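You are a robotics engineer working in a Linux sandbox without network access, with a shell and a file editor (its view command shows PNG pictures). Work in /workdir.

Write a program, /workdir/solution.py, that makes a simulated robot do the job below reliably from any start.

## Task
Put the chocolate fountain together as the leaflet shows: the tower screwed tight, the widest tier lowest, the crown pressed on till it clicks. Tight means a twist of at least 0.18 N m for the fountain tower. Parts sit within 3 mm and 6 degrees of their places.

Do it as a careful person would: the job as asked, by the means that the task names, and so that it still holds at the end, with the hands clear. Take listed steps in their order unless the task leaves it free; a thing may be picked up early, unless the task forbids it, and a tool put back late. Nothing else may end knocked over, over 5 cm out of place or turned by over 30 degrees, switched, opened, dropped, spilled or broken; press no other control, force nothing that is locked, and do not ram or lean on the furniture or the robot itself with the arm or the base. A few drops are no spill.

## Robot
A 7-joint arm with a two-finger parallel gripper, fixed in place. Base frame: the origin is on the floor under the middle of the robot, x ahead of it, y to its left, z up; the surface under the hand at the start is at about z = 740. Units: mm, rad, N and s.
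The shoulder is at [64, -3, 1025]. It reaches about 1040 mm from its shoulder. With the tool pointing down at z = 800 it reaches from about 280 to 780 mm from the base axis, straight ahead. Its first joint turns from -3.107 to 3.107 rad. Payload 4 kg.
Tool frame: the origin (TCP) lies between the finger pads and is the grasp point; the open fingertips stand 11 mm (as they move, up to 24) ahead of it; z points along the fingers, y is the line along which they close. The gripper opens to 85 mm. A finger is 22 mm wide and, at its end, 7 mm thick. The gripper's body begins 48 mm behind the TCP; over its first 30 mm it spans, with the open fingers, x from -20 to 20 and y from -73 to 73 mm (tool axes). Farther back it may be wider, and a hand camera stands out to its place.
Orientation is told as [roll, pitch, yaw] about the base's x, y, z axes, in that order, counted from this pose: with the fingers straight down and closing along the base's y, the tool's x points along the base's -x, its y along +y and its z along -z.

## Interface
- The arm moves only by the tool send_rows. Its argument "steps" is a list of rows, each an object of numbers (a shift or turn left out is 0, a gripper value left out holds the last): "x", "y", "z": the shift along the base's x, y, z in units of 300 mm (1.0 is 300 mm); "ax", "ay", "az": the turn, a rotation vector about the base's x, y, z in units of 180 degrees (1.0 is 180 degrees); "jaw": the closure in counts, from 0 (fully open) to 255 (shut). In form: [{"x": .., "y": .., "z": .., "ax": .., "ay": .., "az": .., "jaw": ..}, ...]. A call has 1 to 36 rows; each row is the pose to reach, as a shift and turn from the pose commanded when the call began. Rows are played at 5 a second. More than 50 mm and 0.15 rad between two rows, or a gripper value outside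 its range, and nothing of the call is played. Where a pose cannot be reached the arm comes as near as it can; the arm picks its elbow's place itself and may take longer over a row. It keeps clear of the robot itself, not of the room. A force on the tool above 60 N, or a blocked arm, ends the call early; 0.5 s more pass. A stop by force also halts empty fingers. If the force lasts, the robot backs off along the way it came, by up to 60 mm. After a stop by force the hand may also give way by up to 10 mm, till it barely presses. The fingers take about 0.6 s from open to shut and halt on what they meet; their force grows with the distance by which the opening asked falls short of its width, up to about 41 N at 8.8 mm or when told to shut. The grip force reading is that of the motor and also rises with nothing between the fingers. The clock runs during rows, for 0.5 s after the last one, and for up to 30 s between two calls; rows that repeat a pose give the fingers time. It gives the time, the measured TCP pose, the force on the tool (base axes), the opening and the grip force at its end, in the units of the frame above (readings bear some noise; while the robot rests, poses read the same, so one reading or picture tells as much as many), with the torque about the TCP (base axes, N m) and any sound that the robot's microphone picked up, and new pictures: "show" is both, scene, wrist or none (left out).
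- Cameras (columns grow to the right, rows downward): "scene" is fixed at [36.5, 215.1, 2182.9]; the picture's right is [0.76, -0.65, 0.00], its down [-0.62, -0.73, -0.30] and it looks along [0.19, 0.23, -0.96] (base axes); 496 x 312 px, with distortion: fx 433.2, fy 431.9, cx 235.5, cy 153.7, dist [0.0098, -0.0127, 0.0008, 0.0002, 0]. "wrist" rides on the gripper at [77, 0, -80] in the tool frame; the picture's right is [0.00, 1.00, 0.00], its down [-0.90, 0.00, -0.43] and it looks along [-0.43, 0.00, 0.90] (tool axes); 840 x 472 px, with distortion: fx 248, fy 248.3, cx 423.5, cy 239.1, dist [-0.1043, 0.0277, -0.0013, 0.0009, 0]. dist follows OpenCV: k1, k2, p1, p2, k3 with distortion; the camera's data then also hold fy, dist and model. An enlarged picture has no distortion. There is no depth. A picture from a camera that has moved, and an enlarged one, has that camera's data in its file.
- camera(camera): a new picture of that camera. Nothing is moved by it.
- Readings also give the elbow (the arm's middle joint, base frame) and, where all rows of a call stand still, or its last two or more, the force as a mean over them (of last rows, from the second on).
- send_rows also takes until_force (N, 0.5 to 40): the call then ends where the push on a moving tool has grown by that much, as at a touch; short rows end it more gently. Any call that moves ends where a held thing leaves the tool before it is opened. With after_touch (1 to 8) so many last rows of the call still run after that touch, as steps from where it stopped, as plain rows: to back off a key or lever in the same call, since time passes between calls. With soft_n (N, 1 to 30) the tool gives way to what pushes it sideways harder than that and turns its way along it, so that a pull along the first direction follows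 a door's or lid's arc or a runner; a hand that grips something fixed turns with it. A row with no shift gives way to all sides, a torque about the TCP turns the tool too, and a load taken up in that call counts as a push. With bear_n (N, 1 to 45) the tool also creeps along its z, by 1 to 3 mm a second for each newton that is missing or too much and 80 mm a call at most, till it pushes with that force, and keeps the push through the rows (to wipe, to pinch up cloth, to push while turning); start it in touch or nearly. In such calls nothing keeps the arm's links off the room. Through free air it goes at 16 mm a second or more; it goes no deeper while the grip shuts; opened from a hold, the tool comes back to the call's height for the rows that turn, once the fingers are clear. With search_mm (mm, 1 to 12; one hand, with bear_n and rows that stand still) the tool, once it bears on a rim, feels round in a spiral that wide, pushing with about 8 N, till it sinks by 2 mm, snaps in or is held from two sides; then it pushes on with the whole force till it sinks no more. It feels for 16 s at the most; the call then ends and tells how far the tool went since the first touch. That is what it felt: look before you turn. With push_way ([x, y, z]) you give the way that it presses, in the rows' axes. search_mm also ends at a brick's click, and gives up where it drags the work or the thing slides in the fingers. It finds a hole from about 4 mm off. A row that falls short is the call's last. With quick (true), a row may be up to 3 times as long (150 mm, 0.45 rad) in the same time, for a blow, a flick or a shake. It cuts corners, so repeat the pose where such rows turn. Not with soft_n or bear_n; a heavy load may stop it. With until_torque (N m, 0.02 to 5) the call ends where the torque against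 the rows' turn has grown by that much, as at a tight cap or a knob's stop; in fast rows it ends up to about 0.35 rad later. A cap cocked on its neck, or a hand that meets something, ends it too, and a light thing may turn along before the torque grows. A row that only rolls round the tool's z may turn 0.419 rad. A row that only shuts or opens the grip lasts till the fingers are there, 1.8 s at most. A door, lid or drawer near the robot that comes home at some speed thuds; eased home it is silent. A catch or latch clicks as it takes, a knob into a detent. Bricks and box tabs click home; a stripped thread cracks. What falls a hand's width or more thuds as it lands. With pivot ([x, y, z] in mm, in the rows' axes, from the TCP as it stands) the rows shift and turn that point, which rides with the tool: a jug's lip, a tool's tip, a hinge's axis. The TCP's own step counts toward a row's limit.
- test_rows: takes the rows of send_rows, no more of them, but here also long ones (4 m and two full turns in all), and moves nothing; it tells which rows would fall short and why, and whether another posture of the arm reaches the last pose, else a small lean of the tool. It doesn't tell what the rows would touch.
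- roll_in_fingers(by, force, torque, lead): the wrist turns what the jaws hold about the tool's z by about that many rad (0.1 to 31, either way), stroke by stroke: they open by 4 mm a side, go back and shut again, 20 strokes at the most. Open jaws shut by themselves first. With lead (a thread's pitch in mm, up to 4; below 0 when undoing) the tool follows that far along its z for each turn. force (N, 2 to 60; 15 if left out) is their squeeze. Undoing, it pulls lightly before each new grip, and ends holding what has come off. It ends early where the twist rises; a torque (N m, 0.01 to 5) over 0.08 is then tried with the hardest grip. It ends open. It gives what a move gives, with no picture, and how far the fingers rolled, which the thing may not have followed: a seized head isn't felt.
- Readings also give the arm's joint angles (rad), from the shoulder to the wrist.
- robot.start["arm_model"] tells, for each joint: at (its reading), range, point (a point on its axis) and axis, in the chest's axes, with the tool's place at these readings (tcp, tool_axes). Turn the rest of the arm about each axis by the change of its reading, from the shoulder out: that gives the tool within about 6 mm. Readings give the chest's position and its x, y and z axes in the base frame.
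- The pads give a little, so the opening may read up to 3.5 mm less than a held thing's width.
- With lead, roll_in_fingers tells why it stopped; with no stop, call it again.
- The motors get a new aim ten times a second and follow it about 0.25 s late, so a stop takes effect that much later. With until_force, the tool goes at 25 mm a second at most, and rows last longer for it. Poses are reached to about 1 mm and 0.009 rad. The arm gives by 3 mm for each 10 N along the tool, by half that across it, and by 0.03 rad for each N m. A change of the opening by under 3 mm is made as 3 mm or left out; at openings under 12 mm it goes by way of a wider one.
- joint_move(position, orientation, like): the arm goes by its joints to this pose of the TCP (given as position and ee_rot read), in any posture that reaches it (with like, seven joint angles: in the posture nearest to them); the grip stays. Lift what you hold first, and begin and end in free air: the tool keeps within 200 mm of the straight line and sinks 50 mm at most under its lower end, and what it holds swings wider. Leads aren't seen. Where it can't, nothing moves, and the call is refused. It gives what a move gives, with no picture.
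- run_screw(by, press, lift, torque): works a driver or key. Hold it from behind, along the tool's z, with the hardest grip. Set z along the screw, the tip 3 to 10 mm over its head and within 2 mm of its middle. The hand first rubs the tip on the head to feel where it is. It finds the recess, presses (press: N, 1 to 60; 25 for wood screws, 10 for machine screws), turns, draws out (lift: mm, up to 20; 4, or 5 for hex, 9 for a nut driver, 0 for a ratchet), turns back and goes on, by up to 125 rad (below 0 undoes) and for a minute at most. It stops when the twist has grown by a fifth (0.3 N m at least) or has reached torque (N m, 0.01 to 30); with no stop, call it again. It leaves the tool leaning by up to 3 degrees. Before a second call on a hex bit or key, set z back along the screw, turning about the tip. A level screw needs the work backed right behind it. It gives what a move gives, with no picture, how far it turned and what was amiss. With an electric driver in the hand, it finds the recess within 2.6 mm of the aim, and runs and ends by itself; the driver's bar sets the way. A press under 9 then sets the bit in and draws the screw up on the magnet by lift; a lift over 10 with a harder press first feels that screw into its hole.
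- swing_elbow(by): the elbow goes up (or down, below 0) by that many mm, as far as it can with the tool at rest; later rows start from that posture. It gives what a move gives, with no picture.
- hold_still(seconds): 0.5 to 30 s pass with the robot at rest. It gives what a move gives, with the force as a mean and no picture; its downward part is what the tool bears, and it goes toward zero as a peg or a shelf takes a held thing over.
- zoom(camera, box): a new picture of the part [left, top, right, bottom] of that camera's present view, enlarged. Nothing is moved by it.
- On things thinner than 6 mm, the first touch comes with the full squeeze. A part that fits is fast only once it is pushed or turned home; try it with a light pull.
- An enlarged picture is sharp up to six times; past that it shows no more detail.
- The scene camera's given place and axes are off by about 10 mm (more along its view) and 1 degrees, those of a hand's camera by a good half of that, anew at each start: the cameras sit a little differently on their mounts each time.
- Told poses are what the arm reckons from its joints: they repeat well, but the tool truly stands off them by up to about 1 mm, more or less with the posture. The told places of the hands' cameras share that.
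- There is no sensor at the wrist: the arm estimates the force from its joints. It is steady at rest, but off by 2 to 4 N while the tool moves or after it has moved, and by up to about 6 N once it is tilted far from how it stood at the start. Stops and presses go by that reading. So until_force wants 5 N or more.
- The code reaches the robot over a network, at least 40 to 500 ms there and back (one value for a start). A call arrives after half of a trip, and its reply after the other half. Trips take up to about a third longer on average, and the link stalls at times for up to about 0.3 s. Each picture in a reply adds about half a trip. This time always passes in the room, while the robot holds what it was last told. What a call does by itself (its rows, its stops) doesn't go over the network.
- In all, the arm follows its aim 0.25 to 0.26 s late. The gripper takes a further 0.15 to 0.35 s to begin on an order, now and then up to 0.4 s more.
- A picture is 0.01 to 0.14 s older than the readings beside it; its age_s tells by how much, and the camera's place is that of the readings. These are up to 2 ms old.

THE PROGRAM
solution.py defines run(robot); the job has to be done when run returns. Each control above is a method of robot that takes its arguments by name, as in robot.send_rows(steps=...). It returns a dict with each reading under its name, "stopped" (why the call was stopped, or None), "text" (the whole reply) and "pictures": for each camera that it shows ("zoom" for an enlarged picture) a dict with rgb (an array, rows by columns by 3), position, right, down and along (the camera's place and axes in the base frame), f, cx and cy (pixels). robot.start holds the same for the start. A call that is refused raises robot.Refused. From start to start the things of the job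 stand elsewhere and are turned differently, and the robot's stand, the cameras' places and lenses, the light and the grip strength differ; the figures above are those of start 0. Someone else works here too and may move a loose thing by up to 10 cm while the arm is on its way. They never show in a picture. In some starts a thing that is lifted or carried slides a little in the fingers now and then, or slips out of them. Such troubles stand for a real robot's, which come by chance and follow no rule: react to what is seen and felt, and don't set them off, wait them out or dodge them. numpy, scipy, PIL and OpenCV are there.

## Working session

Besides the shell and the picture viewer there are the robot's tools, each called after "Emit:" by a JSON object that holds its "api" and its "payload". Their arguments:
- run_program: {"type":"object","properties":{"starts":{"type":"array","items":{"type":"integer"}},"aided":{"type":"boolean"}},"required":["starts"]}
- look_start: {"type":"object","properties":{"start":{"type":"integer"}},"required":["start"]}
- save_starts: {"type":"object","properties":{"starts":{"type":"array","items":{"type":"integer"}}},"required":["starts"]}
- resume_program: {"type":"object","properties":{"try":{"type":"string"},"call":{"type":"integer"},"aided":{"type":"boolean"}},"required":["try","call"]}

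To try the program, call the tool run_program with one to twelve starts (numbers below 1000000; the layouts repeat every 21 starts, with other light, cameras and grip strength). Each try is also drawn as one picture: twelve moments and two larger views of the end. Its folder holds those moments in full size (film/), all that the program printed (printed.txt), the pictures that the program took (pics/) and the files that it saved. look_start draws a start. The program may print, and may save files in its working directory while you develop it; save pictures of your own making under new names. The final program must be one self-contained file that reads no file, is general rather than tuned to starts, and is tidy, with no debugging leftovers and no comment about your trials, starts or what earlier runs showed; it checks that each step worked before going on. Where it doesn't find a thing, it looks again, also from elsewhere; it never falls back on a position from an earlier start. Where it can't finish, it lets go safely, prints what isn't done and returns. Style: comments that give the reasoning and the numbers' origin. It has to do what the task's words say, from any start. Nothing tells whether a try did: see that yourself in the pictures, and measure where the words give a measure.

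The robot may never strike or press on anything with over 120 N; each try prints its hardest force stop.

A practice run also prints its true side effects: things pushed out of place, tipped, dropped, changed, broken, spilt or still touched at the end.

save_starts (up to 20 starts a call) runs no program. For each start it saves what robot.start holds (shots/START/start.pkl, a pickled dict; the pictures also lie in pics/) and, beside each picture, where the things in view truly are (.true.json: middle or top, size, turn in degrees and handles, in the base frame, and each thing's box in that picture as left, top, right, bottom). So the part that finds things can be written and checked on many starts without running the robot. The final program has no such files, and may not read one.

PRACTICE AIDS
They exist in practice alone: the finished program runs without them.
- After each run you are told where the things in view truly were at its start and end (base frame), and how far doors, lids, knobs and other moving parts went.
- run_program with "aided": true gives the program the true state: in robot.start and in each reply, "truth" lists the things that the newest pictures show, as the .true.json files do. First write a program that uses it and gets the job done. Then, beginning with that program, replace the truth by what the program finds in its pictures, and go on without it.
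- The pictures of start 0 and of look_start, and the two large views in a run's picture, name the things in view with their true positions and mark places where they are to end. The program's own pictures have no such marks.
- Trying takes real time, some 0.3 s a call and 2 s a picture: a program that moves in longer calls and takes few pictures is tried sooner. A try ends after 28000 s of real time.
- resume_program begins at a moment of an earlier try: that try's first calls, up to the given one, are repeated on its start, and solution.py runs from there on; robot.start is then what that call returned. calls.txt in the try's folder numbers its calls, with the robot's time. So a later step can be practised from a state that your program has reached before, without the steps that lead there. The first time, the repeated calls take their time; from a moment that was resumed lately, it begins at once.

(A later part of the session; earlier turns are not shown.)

```bash
cd /workdir && cat src/50_planning.py; cat my/dev.py; cat my/collect.py; cat my/t5.py; cat my/t3.py; cat my/data.py
```

```text
# -------------------------------------------------------------------------------- planning

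# held: the part in the tool's frame; width: what the fingers close on.
Grip = namedtuple('Grip', 'held width cost')
Plan = namedtuple('Plan', 'cost p R q')

# Where a part may be gripped round its axis: from, to (heights), the width there, and the lowest
# height that a fingertip may have without touching the skirt or what the part is set on.
BANDS = {RING: [(0, 6, 48, -3)], SLEEVE: [(0, 22, 42, 2.5)], CROWN: [(20, 28, 58, 3)],
         AUGER: [(180, 202, 14, 182)], TOWER: [(h - 20, h + 20, 33.6, 0) for h in (100, 75, 125, 150, 170)],
         **{tier: [(tier.height - 14.5, tier.height, 44.4, tier.height - 13.5)] for tier in TIERS}}


def round_grips(shape, tilts):
    """Grips with the part's axis between the pads, at a tilt (degrees) to the fingers; a positive
    tilt has the camera on the part's upper side."""
    for rank, (low, high, width, floor) in enumerate(BANDS[shape]):
        for tilt, depth, extra in itertools.product(np.radians(tilts), (11, 6), (0, 4)):
            sin, cos = np.sin(tilt), np.cos(tilt)
            height = max((low + high) / 2, floor + 11 * abs(sin) + depth * cos) + extra
            # The longer the line of contact, the less the part can swivel between the pads.
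            along = np.linspace(low, high, 21) - height
            share = np.mean((np.abs(along * sin) < 11) & (-along * cos < depth))
            if share > 0.2 and (depth == 11 or abs(sin) > 0.7) and (not extra or high - low < 30):
                axis = np.array([sin, 0, -cos])
                yield Grip(Body(shape, UP * (tip_ahead(width) - depth) - height * axis, axis), width,
                           2 * (1 - share) + 0.15 * rank + 0.7 * (depth < 11))


def wall_grips():
    """The bowl is wider than the hand opens, so its wall is pinched, 22 mm down from the rim."""
    rim, down = np.array([91.0, 0, 41.2]), unit([-26.2, 0, -40.5])
    for swivel, side in itertools.product((0, -0.3, 0.3, -0.55, 0.55), (1, -1)):
        R = tool_axes(down, np.array([0, side, 0])) @ turn([0, swivel, 0])
        p = rim + (22 - 10 * abs(swivel)) * down - tip_ahead(4) * R[:, 2]
        yield Grip(Body(BOWL, np.zeros(3), UP).seen_from(p, R), 4.0, 2 * abs(swivel))


def poses_onto(body, held, count=36):
    """All round the body's axis: the tool poses at which the held part would be that body."""
    R = turn(np.outer(np.arange(count) * 2 * np.pi / count, body.axis)) @ turn_onto(held.axis, body.axis)
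    return body.foot - R @ held.foot, R


def way_in(R):
    """The direction from which the open fingers come: as near to from above as their plane allows."""
    return unit(UP - R[..., 1] * R[..., 2, 1:2])


def penalty(clear, least, ample):
    return np.where(clear < least, np.inf, 2 * np.maximum((ample - clear) / (ample - least), 0) ** 2)


class Planner:
    """Knows where everything stands, and picks poses and ways that keep clear of it."""

    def __init__(self, arm):
        self.arm, self.bench = arm, None
        self.loose, self.built = [], []
        self.surveyed = False

    def to_room(self, points):
        """Distance to the leaflet and to the walls that may rise just beyond the table's ends."""
        if self.bench is None:
            return np.full(points.shape[:-1], np.inf)
        return np.minimum(WALL_GAP - self.bench.table.beyond(points)[..., 0], self.bench.to_leaflet(points))

    def to_things(self, points, but=None):
        """Distance to whatever is nearest.  Before the survey, nothing is taller than the auger."""
        own = np.minimum(to_mast(points), np.hypot(*np.moveaxis(points[..., :2] - self.arm.shoulder[:2], -1, 0)) - 110)
        clear = np.minimum(self.to_room(points), own)
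        if not self.surveyed:
            return np.minimum(clear, points[..., 2] - BOARD_Z - AUGER.height)
        clear = np.minimum(clear, self.bench.to_floor(points))
        for body in self.loose + self.built + self.bench.fixtures():
            near = np.square(points - body.middle).sum(-1) < (body.shape.size + 90) ** 2
            if body is not but and near.any():
                d = body.distance(points[near])
                clear[near] = np.minimum(clear[near], np.where(d > 58, np.inf, d))
        return clear

    def hand_cost(self, p, R, gap, but=None):
        """The pads may pass close by things; the rest of the hand is less well known."""
        balls = hand_balls(gap)
        pads = self.to_things(placed(pad_points(gap), p, R), but).min(-1)
        rest = (self.to_things(placed(balls[:, :3], p, R)) - balls[:, 3]).min(-1)
        return penalty(pads, 1.2, 6) + penalty(rest, 2, 22)

    def best(self, stops, R, extra=0.0, gaps=(85,), but=None, travel=0.15):
        """The cheapest of many candidates.  Each is an orientation and a few stops along a straight
        move, all reached in one posture; the plan is for the first stop."""
        cost = 0
        for p in stops:
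            q, more, links = self.arm.postures(p, R)
            cost = np.maximum(cost, more + penalty((self.to_room(links) - LINK_RADII).min(-1), 15, 60))
            first = q if p is stops[0] else first
            cost[np.abs(q - first).max(-1) > 1.3] = np.inf
        cost = cost + travel * np.abs(first - self.arm.q).sum(-1)
        kind, cost = cost.argmin(0), cost.min(0) + extra
        for p, gap in zip(stops[::-1], (list(gaps) * len(stops))[len(stops) - 1::-1]):
            live = np.isfinite(cost)
            if live.any():
                cost[live] += self.hand_cost(p[live], R[live], gap, but) / len(stops) * 2
        i = cost.argmin()
        return Plan(cost[i], stops[0][i], R[i], first[kind[i], i])

    def plan_pick(self, body, grip, opening):
        p, R = poses_onto(body, grip.held)
        # The pads must close level enough not to scoop the part up, and the hand stays above it.
        extra = np.where((np.abs(R[:, 2, 1]) < 0.75) & (R[:, 2, 2] < 0.1), 1.5 * R[:, 2, 1] ** 2, np.inf)
        stops = [p + d * way_in(R) for d in (STAND_OFF, 25, 12, 0, 0)]
        return self.best(stops, R, extra, [opening] * 4 + [grip.width], but=body)

    def plan_place(self, seat, rise, held, width, travel=0.15):
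        """The part comes down onto its seat from rise mm above it."""
        p, R = poses_onto(seat, held)
        stops = [p + UP * rise * s for s in (1, 0.66, 0.33, 0)] + [p - 30 * R[..., 2]]
        return self.best(stops, R, 0.0, [width] * 3 + [min(width + 14, 85)] * 2, travel=travel)

    def choose_grip(self, body, grips, seats):
        """The grip that serves best both where the part lies and at one of the seats (body, rise)."""
        best = np.inf, None
        for grip in sorted(grips, key=lambda g: g.cost):
            if grip.cost > best[0]:
                break
            for play in (18, 9):
                pick = self.plan_pick(body, grip, grip.width + play)
                cost = grip.cost + pick.cost + 1.2 * (play < 18)
                for seat, rise in seats if cost < best[0] else ():
                    total = cost + self.plan_place(seat, rise, grip.held, grip.width, travel=0).cost
                    if total < best[0]:
                        best = total, (grip, grip.width + play, pick, seat)
        return best

    def way_is_clear(self, start, end, gap, held):
        """Checks the straight line between two postures.  The margin tapers off toward its ends,
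        which may be close to things."""
        q = np.linspace(start, end, int(np.abs(end - start).max() / 0.05) + 3)
        p, R, joints = self.arm.forward(q)
        balls = np.vstack([hand_balls(gap), np.c_[pad_points(gap), np.zeros(len(pad_points(gap)))]])
        if held is not None:
            skin = held.skin(20)
            balls = np.vstack([balls, np.c_[skin, np.zeros(len(skin))]])
        clear = (self.to_things(placed(balls[:, :3], p, R)) - balls[:, 3]).min(-1)
        gone = np.r_[0, np.cumsum(np.linalg.norm(np.diff(p, axis=0), axis=1))]
        margin = np.minimum(28, np.minimum(clear[0] - 3 + 0.1 * gone, clear[-1] - 3 + 0.1 * (gone[-1] - gone)))
        links = self.arm.shoulder + link_centres(joints[:, 3] - self.arm.shoulder, joints[:, 5] - self.arm.shoulder)
        room = (np.minimum(self.to_room(links) - 10, to_mast(links)) - LINK_RADII).min(-1)
        upright = held is None or (R @ held.axis)[:, 2].min() > min((R @ held.axis)[[0, -1], 2]) - 0.5
        return (clear > margin).all() and room.min() > min(10, room[0] - 2, room[-1] - 2) and upright

    def route(self, plan, held=None):
        """Postures that lead to the plan's: directly, or by way of ones that are higher or further in."""
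        arm, ends = self.arm, []
        for p, R, q in ((arm.p, arm.R, arm.q), plan[1:]):
            inward = unit((arm.shoulder + [250, 250, 0] - p) * [1, 1, 0])
            places = np.array([p + UP * up + inward * s for up in (0, 70, 150, 240, 330) for s in (0, 70, 150)])
            turned = leaning(np.arctan2(*(p - arm.shoulder)[1::-1]), 0.2)
            qs, cost, _ = arm.postures(np.vstack([places, places[7:]]), np.array([R] * 15 + [turned] * 8))
            kind = (0.2 * cost + np.abs(qs - q).sum(-1)).argmin(0)
            ends.append([q] + [qs[k, i] for i, k in enumerate(kind) if np.isfinite(cost[k, i])])
        nodes = np.array(ends[0] + ends[1][::-1])
        lengths = np.linalg.norm((nodes[:, None] - nodes) * [1, 1, 0.5, 1, 0.5, 0.5, 0.3], axis=-1) + 0.25
        checked = set()
        while True:
            before = dijkstra(lengths, indices=0, return_predecessors=True)[1]
            if before[-1] < 0:
                raise Trouble('there is no clear way for the arm')
            path = [len(nodes) - 1]
            while path[0]:
                path.insert(0, before[path[0]])
            for leg in zip(path, path[1:]):
                if leg not in checked and not self.way_is_clear(*nodes[list(leg)], arm.gap, held):
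                    lengths[leg] = np.inf
                    break
                checked.add(leg)
            else:
                return nodes[path[1:]]

    def go(self, plan, held=None):
        if not np.isfinite(plan.cost):
            raise Trouble('the place is out of reach')
        *vias, end = self.route(plan, held)
        for q in vias:
            self.arm.swing(q)
        self.arm.swing(end, (plan.p, plan.R))
# development helpers: loads the sources and draws overlays
import glob,pickle,sys,os,time
for _f in sorted(glob.glob('/workdir/src/*.py')): exec(compile(open(_f).read(),_f,'exec'))
np.set_printoptions(precision=2,suppress=True,linewidth=170)
def draw(view,bodies,others=(),crop=None,col=(0,255,0),im=None):
    im=view.rgb.copy() if im is None else im
    for b in bodies:
        _,uv,_,_=view.edges_of(b,[o for o in list(bodies)+list(others) if o is not b],96)
        for q in uv: cv2.circle(im,tuple(np.round(q*16).astype(int)),10,col,-1,cv2.LINE_AA,4)
    return im
def sheet(ims,cols,name='my/m.png',sc=1):
    ims=[cv2.resize(i,None,fx=sc,fy=sc,interpolation=cv2.INTER_AREA) if sc!=1 else i for i in ims]
    H=max(i.shape[0] for i in ims);W=max(i.shape[1] for i in ims)
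    ims=[cv2.copyMakeBorder(i,0,H-i.shape[0],0,W-i.shape[1],0) for i in ims]
    while len(ims)%cols: ims.append(np.zeros_like(ims[0]))
    cv2.imwrite('/workdir/'+name,np.vstack([np.hstack(ims[i:i+cols]) for i in range(0,len(ims),cols)])[...,::-1])
def label(im,t): im=np.ascontiguousarray(im); cv2.putText(im,t,(4,18),0,.6,(255,255,0),2); return im
def show(b): return '%s foot %s tilt %.1f az %.0f'%(b.shape.name,b.foot.round(1),np.degrees(angle(b.axis,UP)),np.degrees(np.arctan2(b.axis[1],b.axis[0])))
def edge_stats(body,views,others=(),reach=2):
    out={}
    for v in views:
        P,uv,n,lab=v.edges_of(body,others,96)
        if len(uv)<3: continue
        off,st=v.find_steps(uv,n,max(3,int(reach*v.scale(body.middle))))
        d=P-body.foot; rad=unit(d-np.outer(d@body.axis,body.axis))
        G=np.c_[((v.pixel(P+.1*rad)-uv)*n).sum(1),((v.pixel(P+.1*body.axis)-uv)*n).sum(1)]*10
        for l in set(lab): out.setdefault(l,[]).append(np.c_[G,off,st][lab==l])
    for l in sorted(out):
        A=np.vstack(out[l]); x=np.zeros(2)
        for _ in range(20):
            r=A[:,2]-A[:,:2]@x; w=np.minimum(A[:,3],.2)/(1+(r/1.0)**2); x=np.linalg.solve(A[:,:2].T@(A[:,:2]*w[:,None])+1e-2*np.eye(2),A[:,:2].T@(w*A[:,2]))
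        print('   edge',l,body.shape.section[l%100],'-> ',body.shape.section[l%100]+x,'n',len(A),'inl %.2f'%np.mean((abs(r)<1.2)&(A[:,3]>.03)),'str %.2f'%np.median(A[:,3]))
SHAPES={'fountain motor':MOTOR,'fountain bowl':BOWL,'sealing ring':RING,'spiral auger':AUGER,'spacer sleeve':SLEEVE,'fountain tower':TOWER,'fountain crown':CROWN,**{t.name:t for t in TIERS}}
MOUNT0=np.array([8.1,4.45,-5.3,*np.radians([-.11,.28,.1])])
def view_of(z,gap=85,mount=MOUNT0):
    R=np.c_[z['right'],z['down'],z['along']]@CAMERA_AXES; R=Rotation.from_matrix(R).as_matrix()
    return View(z,(np.array(z['position'])-R@CAMERA_AT,R),gap,mount)
def log(*a): print(*[np.round(x,2) if isinstance(x,(float,np.floating,np.ndarray)) else x for x in a])
exec(open('/workdir/my/dev.py').read())
def run(robot):
    t00=time.time()
    a=Arm(robot); out={}
    def keep(n,v): out[n]=dict(rgb=v.rgb,position=v.told_eye,right=v.told_axes[0],down=v.told_axes[1],along=v.told_axes[2],f=v.f,cx=v.centre[0],cy=v.centre[1])
    T={t['name']:t for t in robot.start['truth']}
    B=T['fountain bowl']; y=np.radians(B['yaw']); u=heading(y); v=heading(y+np.pi/2)
    o=np.array(B['centre'])+291*u-63*v; o[2]=752
    S=robot.start['pictures']['scene']
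    aim=S['position']+np.array(S['along'])*(752-S['position'][2])/S['along'][2]
    c=np.array(T['fountain motor']['centre']) if 'fountain motor' in T else o
    az=np.arctan2(aim[1],aim[0]-60); print('aim',aim,'origin',o,'az',az,np.arctan2(o[1],o[0]-60))
    p=a.shoulder+heading(az)*380; p[2]=1110
    a.line(p,stride=40)
    def go(p,R):
        q,cost=a.postures(p,R); k=np.argmin(cost+.3*np.abs(q-a.q).sum(1))
        if not np.isfinite(cost[k]): print('no',p); return False
        a.swing(q[k],(p,R)); return True
    def cam(eye,azi,tilt): R=leaning(azi,tilt); return go(eye-R@CAMERA_AT,R)
    cam(a.shoulder+heading(az)*420+UP*260,az,.3); keep('over',a.look(aim+np.array([[i*600,j*600,0] for i in(-1,1) for j in(-1,1)])))
    z=robot.zoom(camera='wrist',box=[0,0,840,472]); print(list(z),z['text'][:300])
    for k,du in enumerate((200,-200)):
        eye=o+du*u-80*v+UP*470
        if not cam(eye,y+np.pi/2+.0,.35): continue
        P=np.array([o+(du+i*260)*u+jv*v for i in(-1,1) for jv in(-195,225)])
        keep('survey%d'%k,a.look(P,0))
    M=Body(MOTOR,c-UP*(c[2]-752),UP); az=np.arctan2(c[1],c[0]-60)
    for k,(da,tilt,dist,ox,oy) in enumerate(((0,.45,420,0,-.3),(-.8,.8,300,.45,-.3),(.5,.75,300,-.45,-.2),(1.3,.15,260,.3,0),(-1.4,.2,260,-.3,-.35))):
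        R=leaning(az+da,tilt); ray=R@unit(np.array([ox,oy,1])@CAMERA_AXES); eye=M.at(80)-dist*ray
        if go(eye-R@CAMERA_AT,R): keep('cal%d'%k,a.look(M.skin(30),18))
    r=robot.camera(camera='scene'); r2=robot.camera(camera='wrist')
    out['truth']=r['truth']+[t for t in r2['truth'] if t not in r['truth']]; out['truth0']=robot.start['truth']; out['board']=(o,y)
    pickle.dump(out,open('views.pkl','wb')); print('real %.0f'%(time.time()-t00))
exec(open('/workdir/my/data.py').read())
class Fake:
    def __init__(s,st): s.start=pickle.load(open(f'/workdir/shots/{st}/start.pkl','rb'))
def world(s):
    try: return pickle.load(open(f'/tmp/w{s}.pkl','rb'))
    except FileNotFoundError: pass
    D,V=load(s); o,y=D['board']; W=[V['survey0'],V['survey1']]
    _,T=find_table(W+[V['over']],o+70*heading(y+np.pi/2),y+np.radians(np.arange(-2,2.1,.2)),45); B=find_board(W,T); N=Bench(T,B,find_leaflet(W+[V['over']],T,B))
    S=Search(W,N,[D['motor']]+N.fixtures()[:2]); F=[]
    for sh,axes,n in [(BOWL,[UP],1),(RING,[UP],1),(CROWN,[UP],1)]+[(k,[UP],1) for k in TIERS]+[(AUGER,[UP],1),(TOWER,LYING+[UP],1),(SLEEVE,[UP],3)]: F+=S.find(sh,axes,n)
    r=([tuple(x) for x in N],D['motor'].foot,[(f.body.shape.name,f.body.foot,f.body.axis) for f in F]); pickle.dump(r,open(f'/tmp/w{s}.pkl','wb')); return r
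BY={k.name:k for k in SHAPES.values()}
if __name__=='__main__':
  for s in ([int(a) for a in sys.argv[1:]] or STARTS):
    N,m,parts=world(s); a=Arm(Fake(s)); P=Planner(a); P.bench=Bench(*[Slab(*x) for x in N]); P.surveyed=True
    P.built=[Body(MOTOR,m,UP)]; P.loose=[Body(BY[n],f,x) for n,f,x in parts]; out=[]; t=time.time()
    steps=[(BOWL,85,50,None),(RING,88.2,45,(0,15,30,45,-15,-30)),(TOWER,94,45,(60,75,90,45,105,0)),(AUGER,108,200,(0,15,30,45,60,-15,-30))]
    for k,T in enumerate(TIERS):
        if k: steps.append((SLEEVE,94+18+40*k,0,(60,68,76)))
        steps.append((T,94+58+40*k-T.height,0,(60,68,76) if k<3 else (60,68,76,45,30,15,0)))
    steps.append((CROWN,94+181,55,(0,15,30,45,-15,-30,60)))
    for sh,z,rise,tilts in steps:
        seat=Body(sh,m+UP*z,UP); rise=rise or 330-z
        c=[(P.choose_grip(b,wall_grips() if sh is BOWL else round_grips(sh,tilts),[(seat,rise)]),b) for b in P.loose if b.shape is sh]
        if c:
            (cost,r),b=min(c,key=lambda x:x[0][0]); P.loose=[x for x in P.loose if x is not b]
            out.append('%s %.1f'%(sh.name[:7],cost)+('' if r is None else '/%.0f%s'%(np.degrees(np.arctan2(r[0].held.axis[0],-r[0].held.axis[2])),'n'*int(r[1]-r[0].width<10))))
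        P.built.append(seat)
    print(s,'%.0fs'%(time.time()-t),', '.join(out))
exec(open('/workdir/my/data.py').read())
ims=[]
for s in ([int(a) for a in sys.argv[1:]] or STARTS):
    D,V=load(s); o,y=D['board']; W=[V['survey0'],V['survey1']]
    _,T=find_table(W+[V['over']],o+70*heading(y+np.pi/2),y+np.radians(np.arange(-2,2.1,.2)),45); B=find_board(W,T); N=Bench(T,B,find_leaflet(W+[V['over']],T,B))
    t=time.time(); S=Search(W,N,[D['motor']]+N.fixtures()[:2]); F=[]
    for sh,axes,n in [(BOWL,[UP],1),(RING,[UP],1),(CROWN,[UP],1),]+[(k,[UP],1) for k in TIERS]+[(AUGER,[UP],1),(TOWER,LYING+[UP],1),(SLEEVE,[UP],3)]:
        F+=S.find(sh,axes,n)
    out=[]
    for tr in D['truth0']+[t for t in D['truth'] if t['name'] not in [u['name'] for u in D['truth0']]]:
        if tr['name'] in SHAPES and tr['name']!='fountain motor':
            c=[f for f in F if f.body.shape is SHAPES[tr['name']]]; nm=tr['name'].replace('fountain ','').replace(' tier','').split()[-1]
            if not c: out.append(nm+' MISSING'); continue
            f=min(c,key=lambda f:np.linalg.norm(f.body.middle-tr['centre'])); e=np.linalg.norm(f.body.middle-tr['centre']); et=np.degrees(angle(f.body.axis,UP))-tr['tilt']
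            out.append('%s %.2f'%(nm,S.merit(f))+(' E%.0f T%.0f(%d)'%(e,et,tr['tilt']) if e>4 or abs(et)>4 else ''))
    print(s,'%.1fs'%(time.time()-t),', '.join(out))
    ims+=[label(draw(v,S.known),str(s)) for v in W[::-1]]
sheet(ims[:8],2)
exec(open('/workdir/my/dev.py').read())
STARTS=(0,3,5,6,7,8,9,10,12,14,16,18)
def load(s,cal=True):
    D=pickle.load(open(f'/workdir/runs/014_start{s}/views.pkl','rb')); mount=np.zeros(6)
    V={k:view_of(D[k],85,mount) for k in D if k.startswith(('over','survey','cal'))}
    if cal:
        c=[t for t in D['truth'] if t['name']=='fountain motor'][0]['centre']
        D['motor'],D['misfit']=calibrate(Body(MOTOR,np.array([c[0]+5,c[1]-6,752.]),UP),[V[k] for k in V if k.startswith('cal')])
    return D,V
```

View /workdir/start0/pics/000_wrist.png

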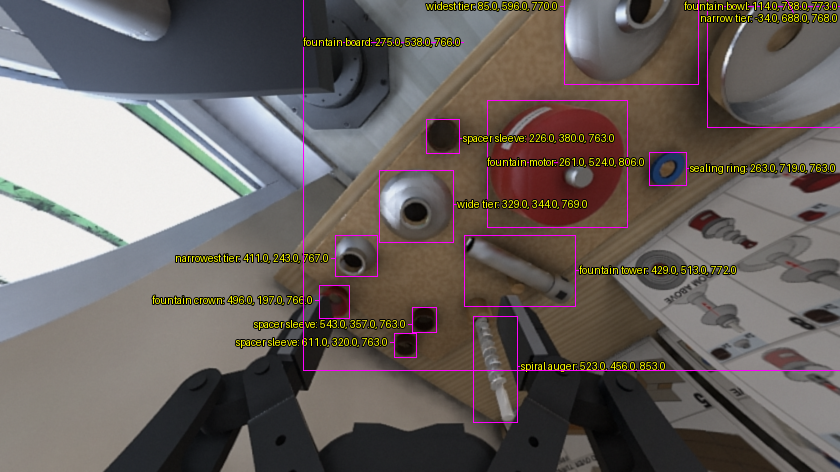

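```bash
cd /workdir && ls runs | tail -30; ls runs/014_start0 runs/014_start0/*/ | head -60; cat shots/0/pics/*scene*.true.json | head -c 3500; cat my/truths.py; cat my/mont.py
```

```text
002_start1
003_start0
004_start0
005_start0
006_start1
006_start2
007_start0
008_start0
009_start0
010_start0
011_start0
012_start0
013_start1
013_start2
013_start4
014_start0
014_start10
014_start12
014_start14
014_start16
014_start18
014_start3
014_start5
014_start6
014_start7
014_start8
014_start9
015_start3
runs/014_start0:
calls.txt
film
film.png
pics
printed.txt
solution.py
views.pkl

runs/014_start0/film/:
00_0s.png
01_9s.png
02_19s.png
03_32s.png
04_39s.png
05_47s.png
06_53s.png
07_59s.png
08_66s.png
09_79s.png
10_79s.png
11_79s.png

runs/014_start0/pics/:
000_scene.json
000_scene.png
000_wrist.json
000_wrist.png
005_zoom.json
005_zoom.png
006_zoom.json
006_zoom.png
008_zoom.json
008_zoom.png
012_zoom.json
012_zoom.png
017_zoom.json
017_zoom.png
026_zoom.json
026_zoom.png
031_zoom.json
031_zoom.png
037_zoom.json
037_zoom.png
044_zoom.json
044_zoom.png
045_scene.json
045_scene.png
046_wrist.json
046_wrist.png
{"time_s": 0.0, "things": [{"name": "fountain motor", "centre": [261.0, 524.0, 806.0], "size": [156.0, 156.0, 108.0], "yaw": -45.0, "tilt": 0, "foot_top_z": [752.0, 860.0], "box": [206, 153, 252, 200]}, {"name": "fountain bowl", "centre": [114.0, 788.0, 773.0], "size": [184.0, 184.0, 42.0], "yaw": -45.0, "tilt": 0, "foot_top_z": [752.0, 794.0], "box": [120, 120, 174, 171]}, {"name": "sealing ring", "centre": [263.0, 719.0, 763.0], "size": [48.0, 48.0, 6.0], "yaw": -45.0, "tilt": 0, "foot_top_z": [760.0, 766.0], "box": [188, 130, 201, 144]}, {"name": "spiral auger", "centre": [523.0, 456.0, 853.0], "size": [22.0, 22.0, 202.0], "yaw": -45.0, "tilt": 0, "foot_top_z": [752.0,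 954.0], "box": [298, 124, 309, 140]}, {"name": "widest tier", "centre": [85.0, 596.0, 770.0], "size": [136.0, 136.0, 36.0], "yaw": -45.0, "tilt": 0, "foot_top_z": [752.0, 788.0], "box": [156, 176, 196, 215]}, {"name": "spacer sleeve", "centre": [226.0, 380.0, 763.0], "size": [42.0, 42.0, 22.0], "yaw": 138.0, "tilt": 0, "foot_top_z": [752.0, 774.0], "box": [242, 210, 255, 223]}, {"name": "wide tier", "centre": [329.0, 344.0, 769.0], "size": [114.0, 114.0, 34.0], "yaw": -45.0, "tilt": 0, "foot_top_z": [752.0, 786.0], "box": [262, 196, 284, 222]}, {"name": "spacer sleeve", "centre": [611.0, 320.0, 763.0], "size": [42.0, 42.0, 22.0], "yaw": -144.0, "tilt": 0, "foot_top_z": [752.0, 774.0], "box": [338, 151, 352, 165]}, {"name": "narrow tier", "centre": [-34.0, 688.0, 768.0], "size": [92.0, 92.0, 32.0], "yaw": -45.0, "tilt": 0, "foot_top_z": [752.0, 784.0], "box": [118, 184, 145, 211]}, {"name": "spacer sleeve", "centre": [543.0, 357.0, 763.0], "size": [42.0, 42.0, 22.0], "yaw": -42.0, "tilt": 0, "foot_top_z": [752.0, 774.0], "box": [317, 155, 330, 169]}, {"name": "narrowest tier", "centre": [411.0, 243.0, 767.0], "size": [70.0, 70.0, 30.0], "yaw": -45.0, "tilt": 0, "foot_top_z": [752.0, 782.0], "box": [318, 202, 328, 223]}, {"name": "fountain tower", "centre": [429.0, 513.0, 772.0], "size": [46.0, 46.0, 193.0], "yaw": -118.0, "tilt": 92, "foot_top_z": [746.0, 798.0], "box": [256, 121, 271, 153]}, {"name": "fountain crown", "centre": [496.0, 197.0, 766.0], "size": [58.0, 58.0, 28.0], "yaw": -34.0, "tilt": 0, "foot_top_z": [752.0, 780.0], "box": [338, 196, 356, 214]}, {"name": "fountain board", "centre": [275.0, 538.0, 766.0], "size": [800.0, 340.0, 52.0], "yaw": -45.0, "tilt": 0, "foot_top_z": [740.0, 792.0], "box": [107, 120, 346, 231]}]}import json,numpy as np
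for s in range(20):
    T={}
    a=json.load(open(f'shots/{s}/pics/000_scene.true.json'))['things']
    b=json.load(open(f'shots/{s}/pics/000_wrist.true.json'))['things']
    th=a+[t for t in b if not any(t['name']==u['name'] and t['centre']==u['centre'] for u in a)]
    B=[t for t in th if t['name']=='fountain bowl'][0]
    y=np.radians(B['yaw']);R=np.array([[np.cos(y),np.sin(y)],[-np.sin(y),np.cos(y)]])
    o=np.array(B['centre'][:2])-R.T@np.array([-291,63])
    print('start',s,'origin',o.round(),B['yaw'],'base uv',(R@-o).round(), [t['centre'] for t in th if t['name']=='fountain board'])
    out=[]
    for t in th:
        if t['name'] in('fountain board',): continue
        p=R@(np.array(t['centre'][:2])-o)
        n=t['name'].replace('fountain ','').replace(' tier','').replace('spacer ','').replace('spiral ','').replace('sealing ','')
        out.append('%s(%.0f,%.0f,z%.0f r%.0f%s)'%(n,p[0],p[1],t['foot_top_z'][0],np.hypot(*t['centre'][:2]),(' yaw%.0f t%s'%((t['yaw']-B['yaw']+180)%360-180,t['tilt']) if t['tilt'] or n=='motor' else '')))
    print('   ',' '.join(out))
    if s==0: sz={t['name']:t['size'] for t in th}
    for t in th:
        if t['size']!=sz.get(t['name']): print('SIZE',t)
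import sys,cv2,numpy as np,os
# usage: mont.py out cols scale rot files...
out,cols,sc,rot=sys.argv[1],int(sys.argv[2]),float(sys.argv[3]),int(sys.argv[4])
ims=[]
for f in sys.argv[5:]:
    im=cv2.imread(f)
    if rot: im=im[::-1,::-1].copy()
    im=cv2.resize(im,None,fx=sc,fy=sc,interpolation=cv2.INTER_AREA)
    cv2.putText(im,os.path.basename(f)[:-4],(3,14),0,0.5,(0,255,255),1)
    ims.append(im)
H=max(i.shape[0] for i in ims);W=max(i.shape[1] for i in ims)
ims=[cv2.copyMakeBorder(i,0,H-i.shape[0],0,W-i.shape[1],0) for i in ims]
while len(ims)%cols: ims.append(np.zeros_like(ims[0]))
cv2.imwrite(out,np.vstack([np.hstack(ims[i:i+cols]) for i in range(0,len(ims),cols)]))
```

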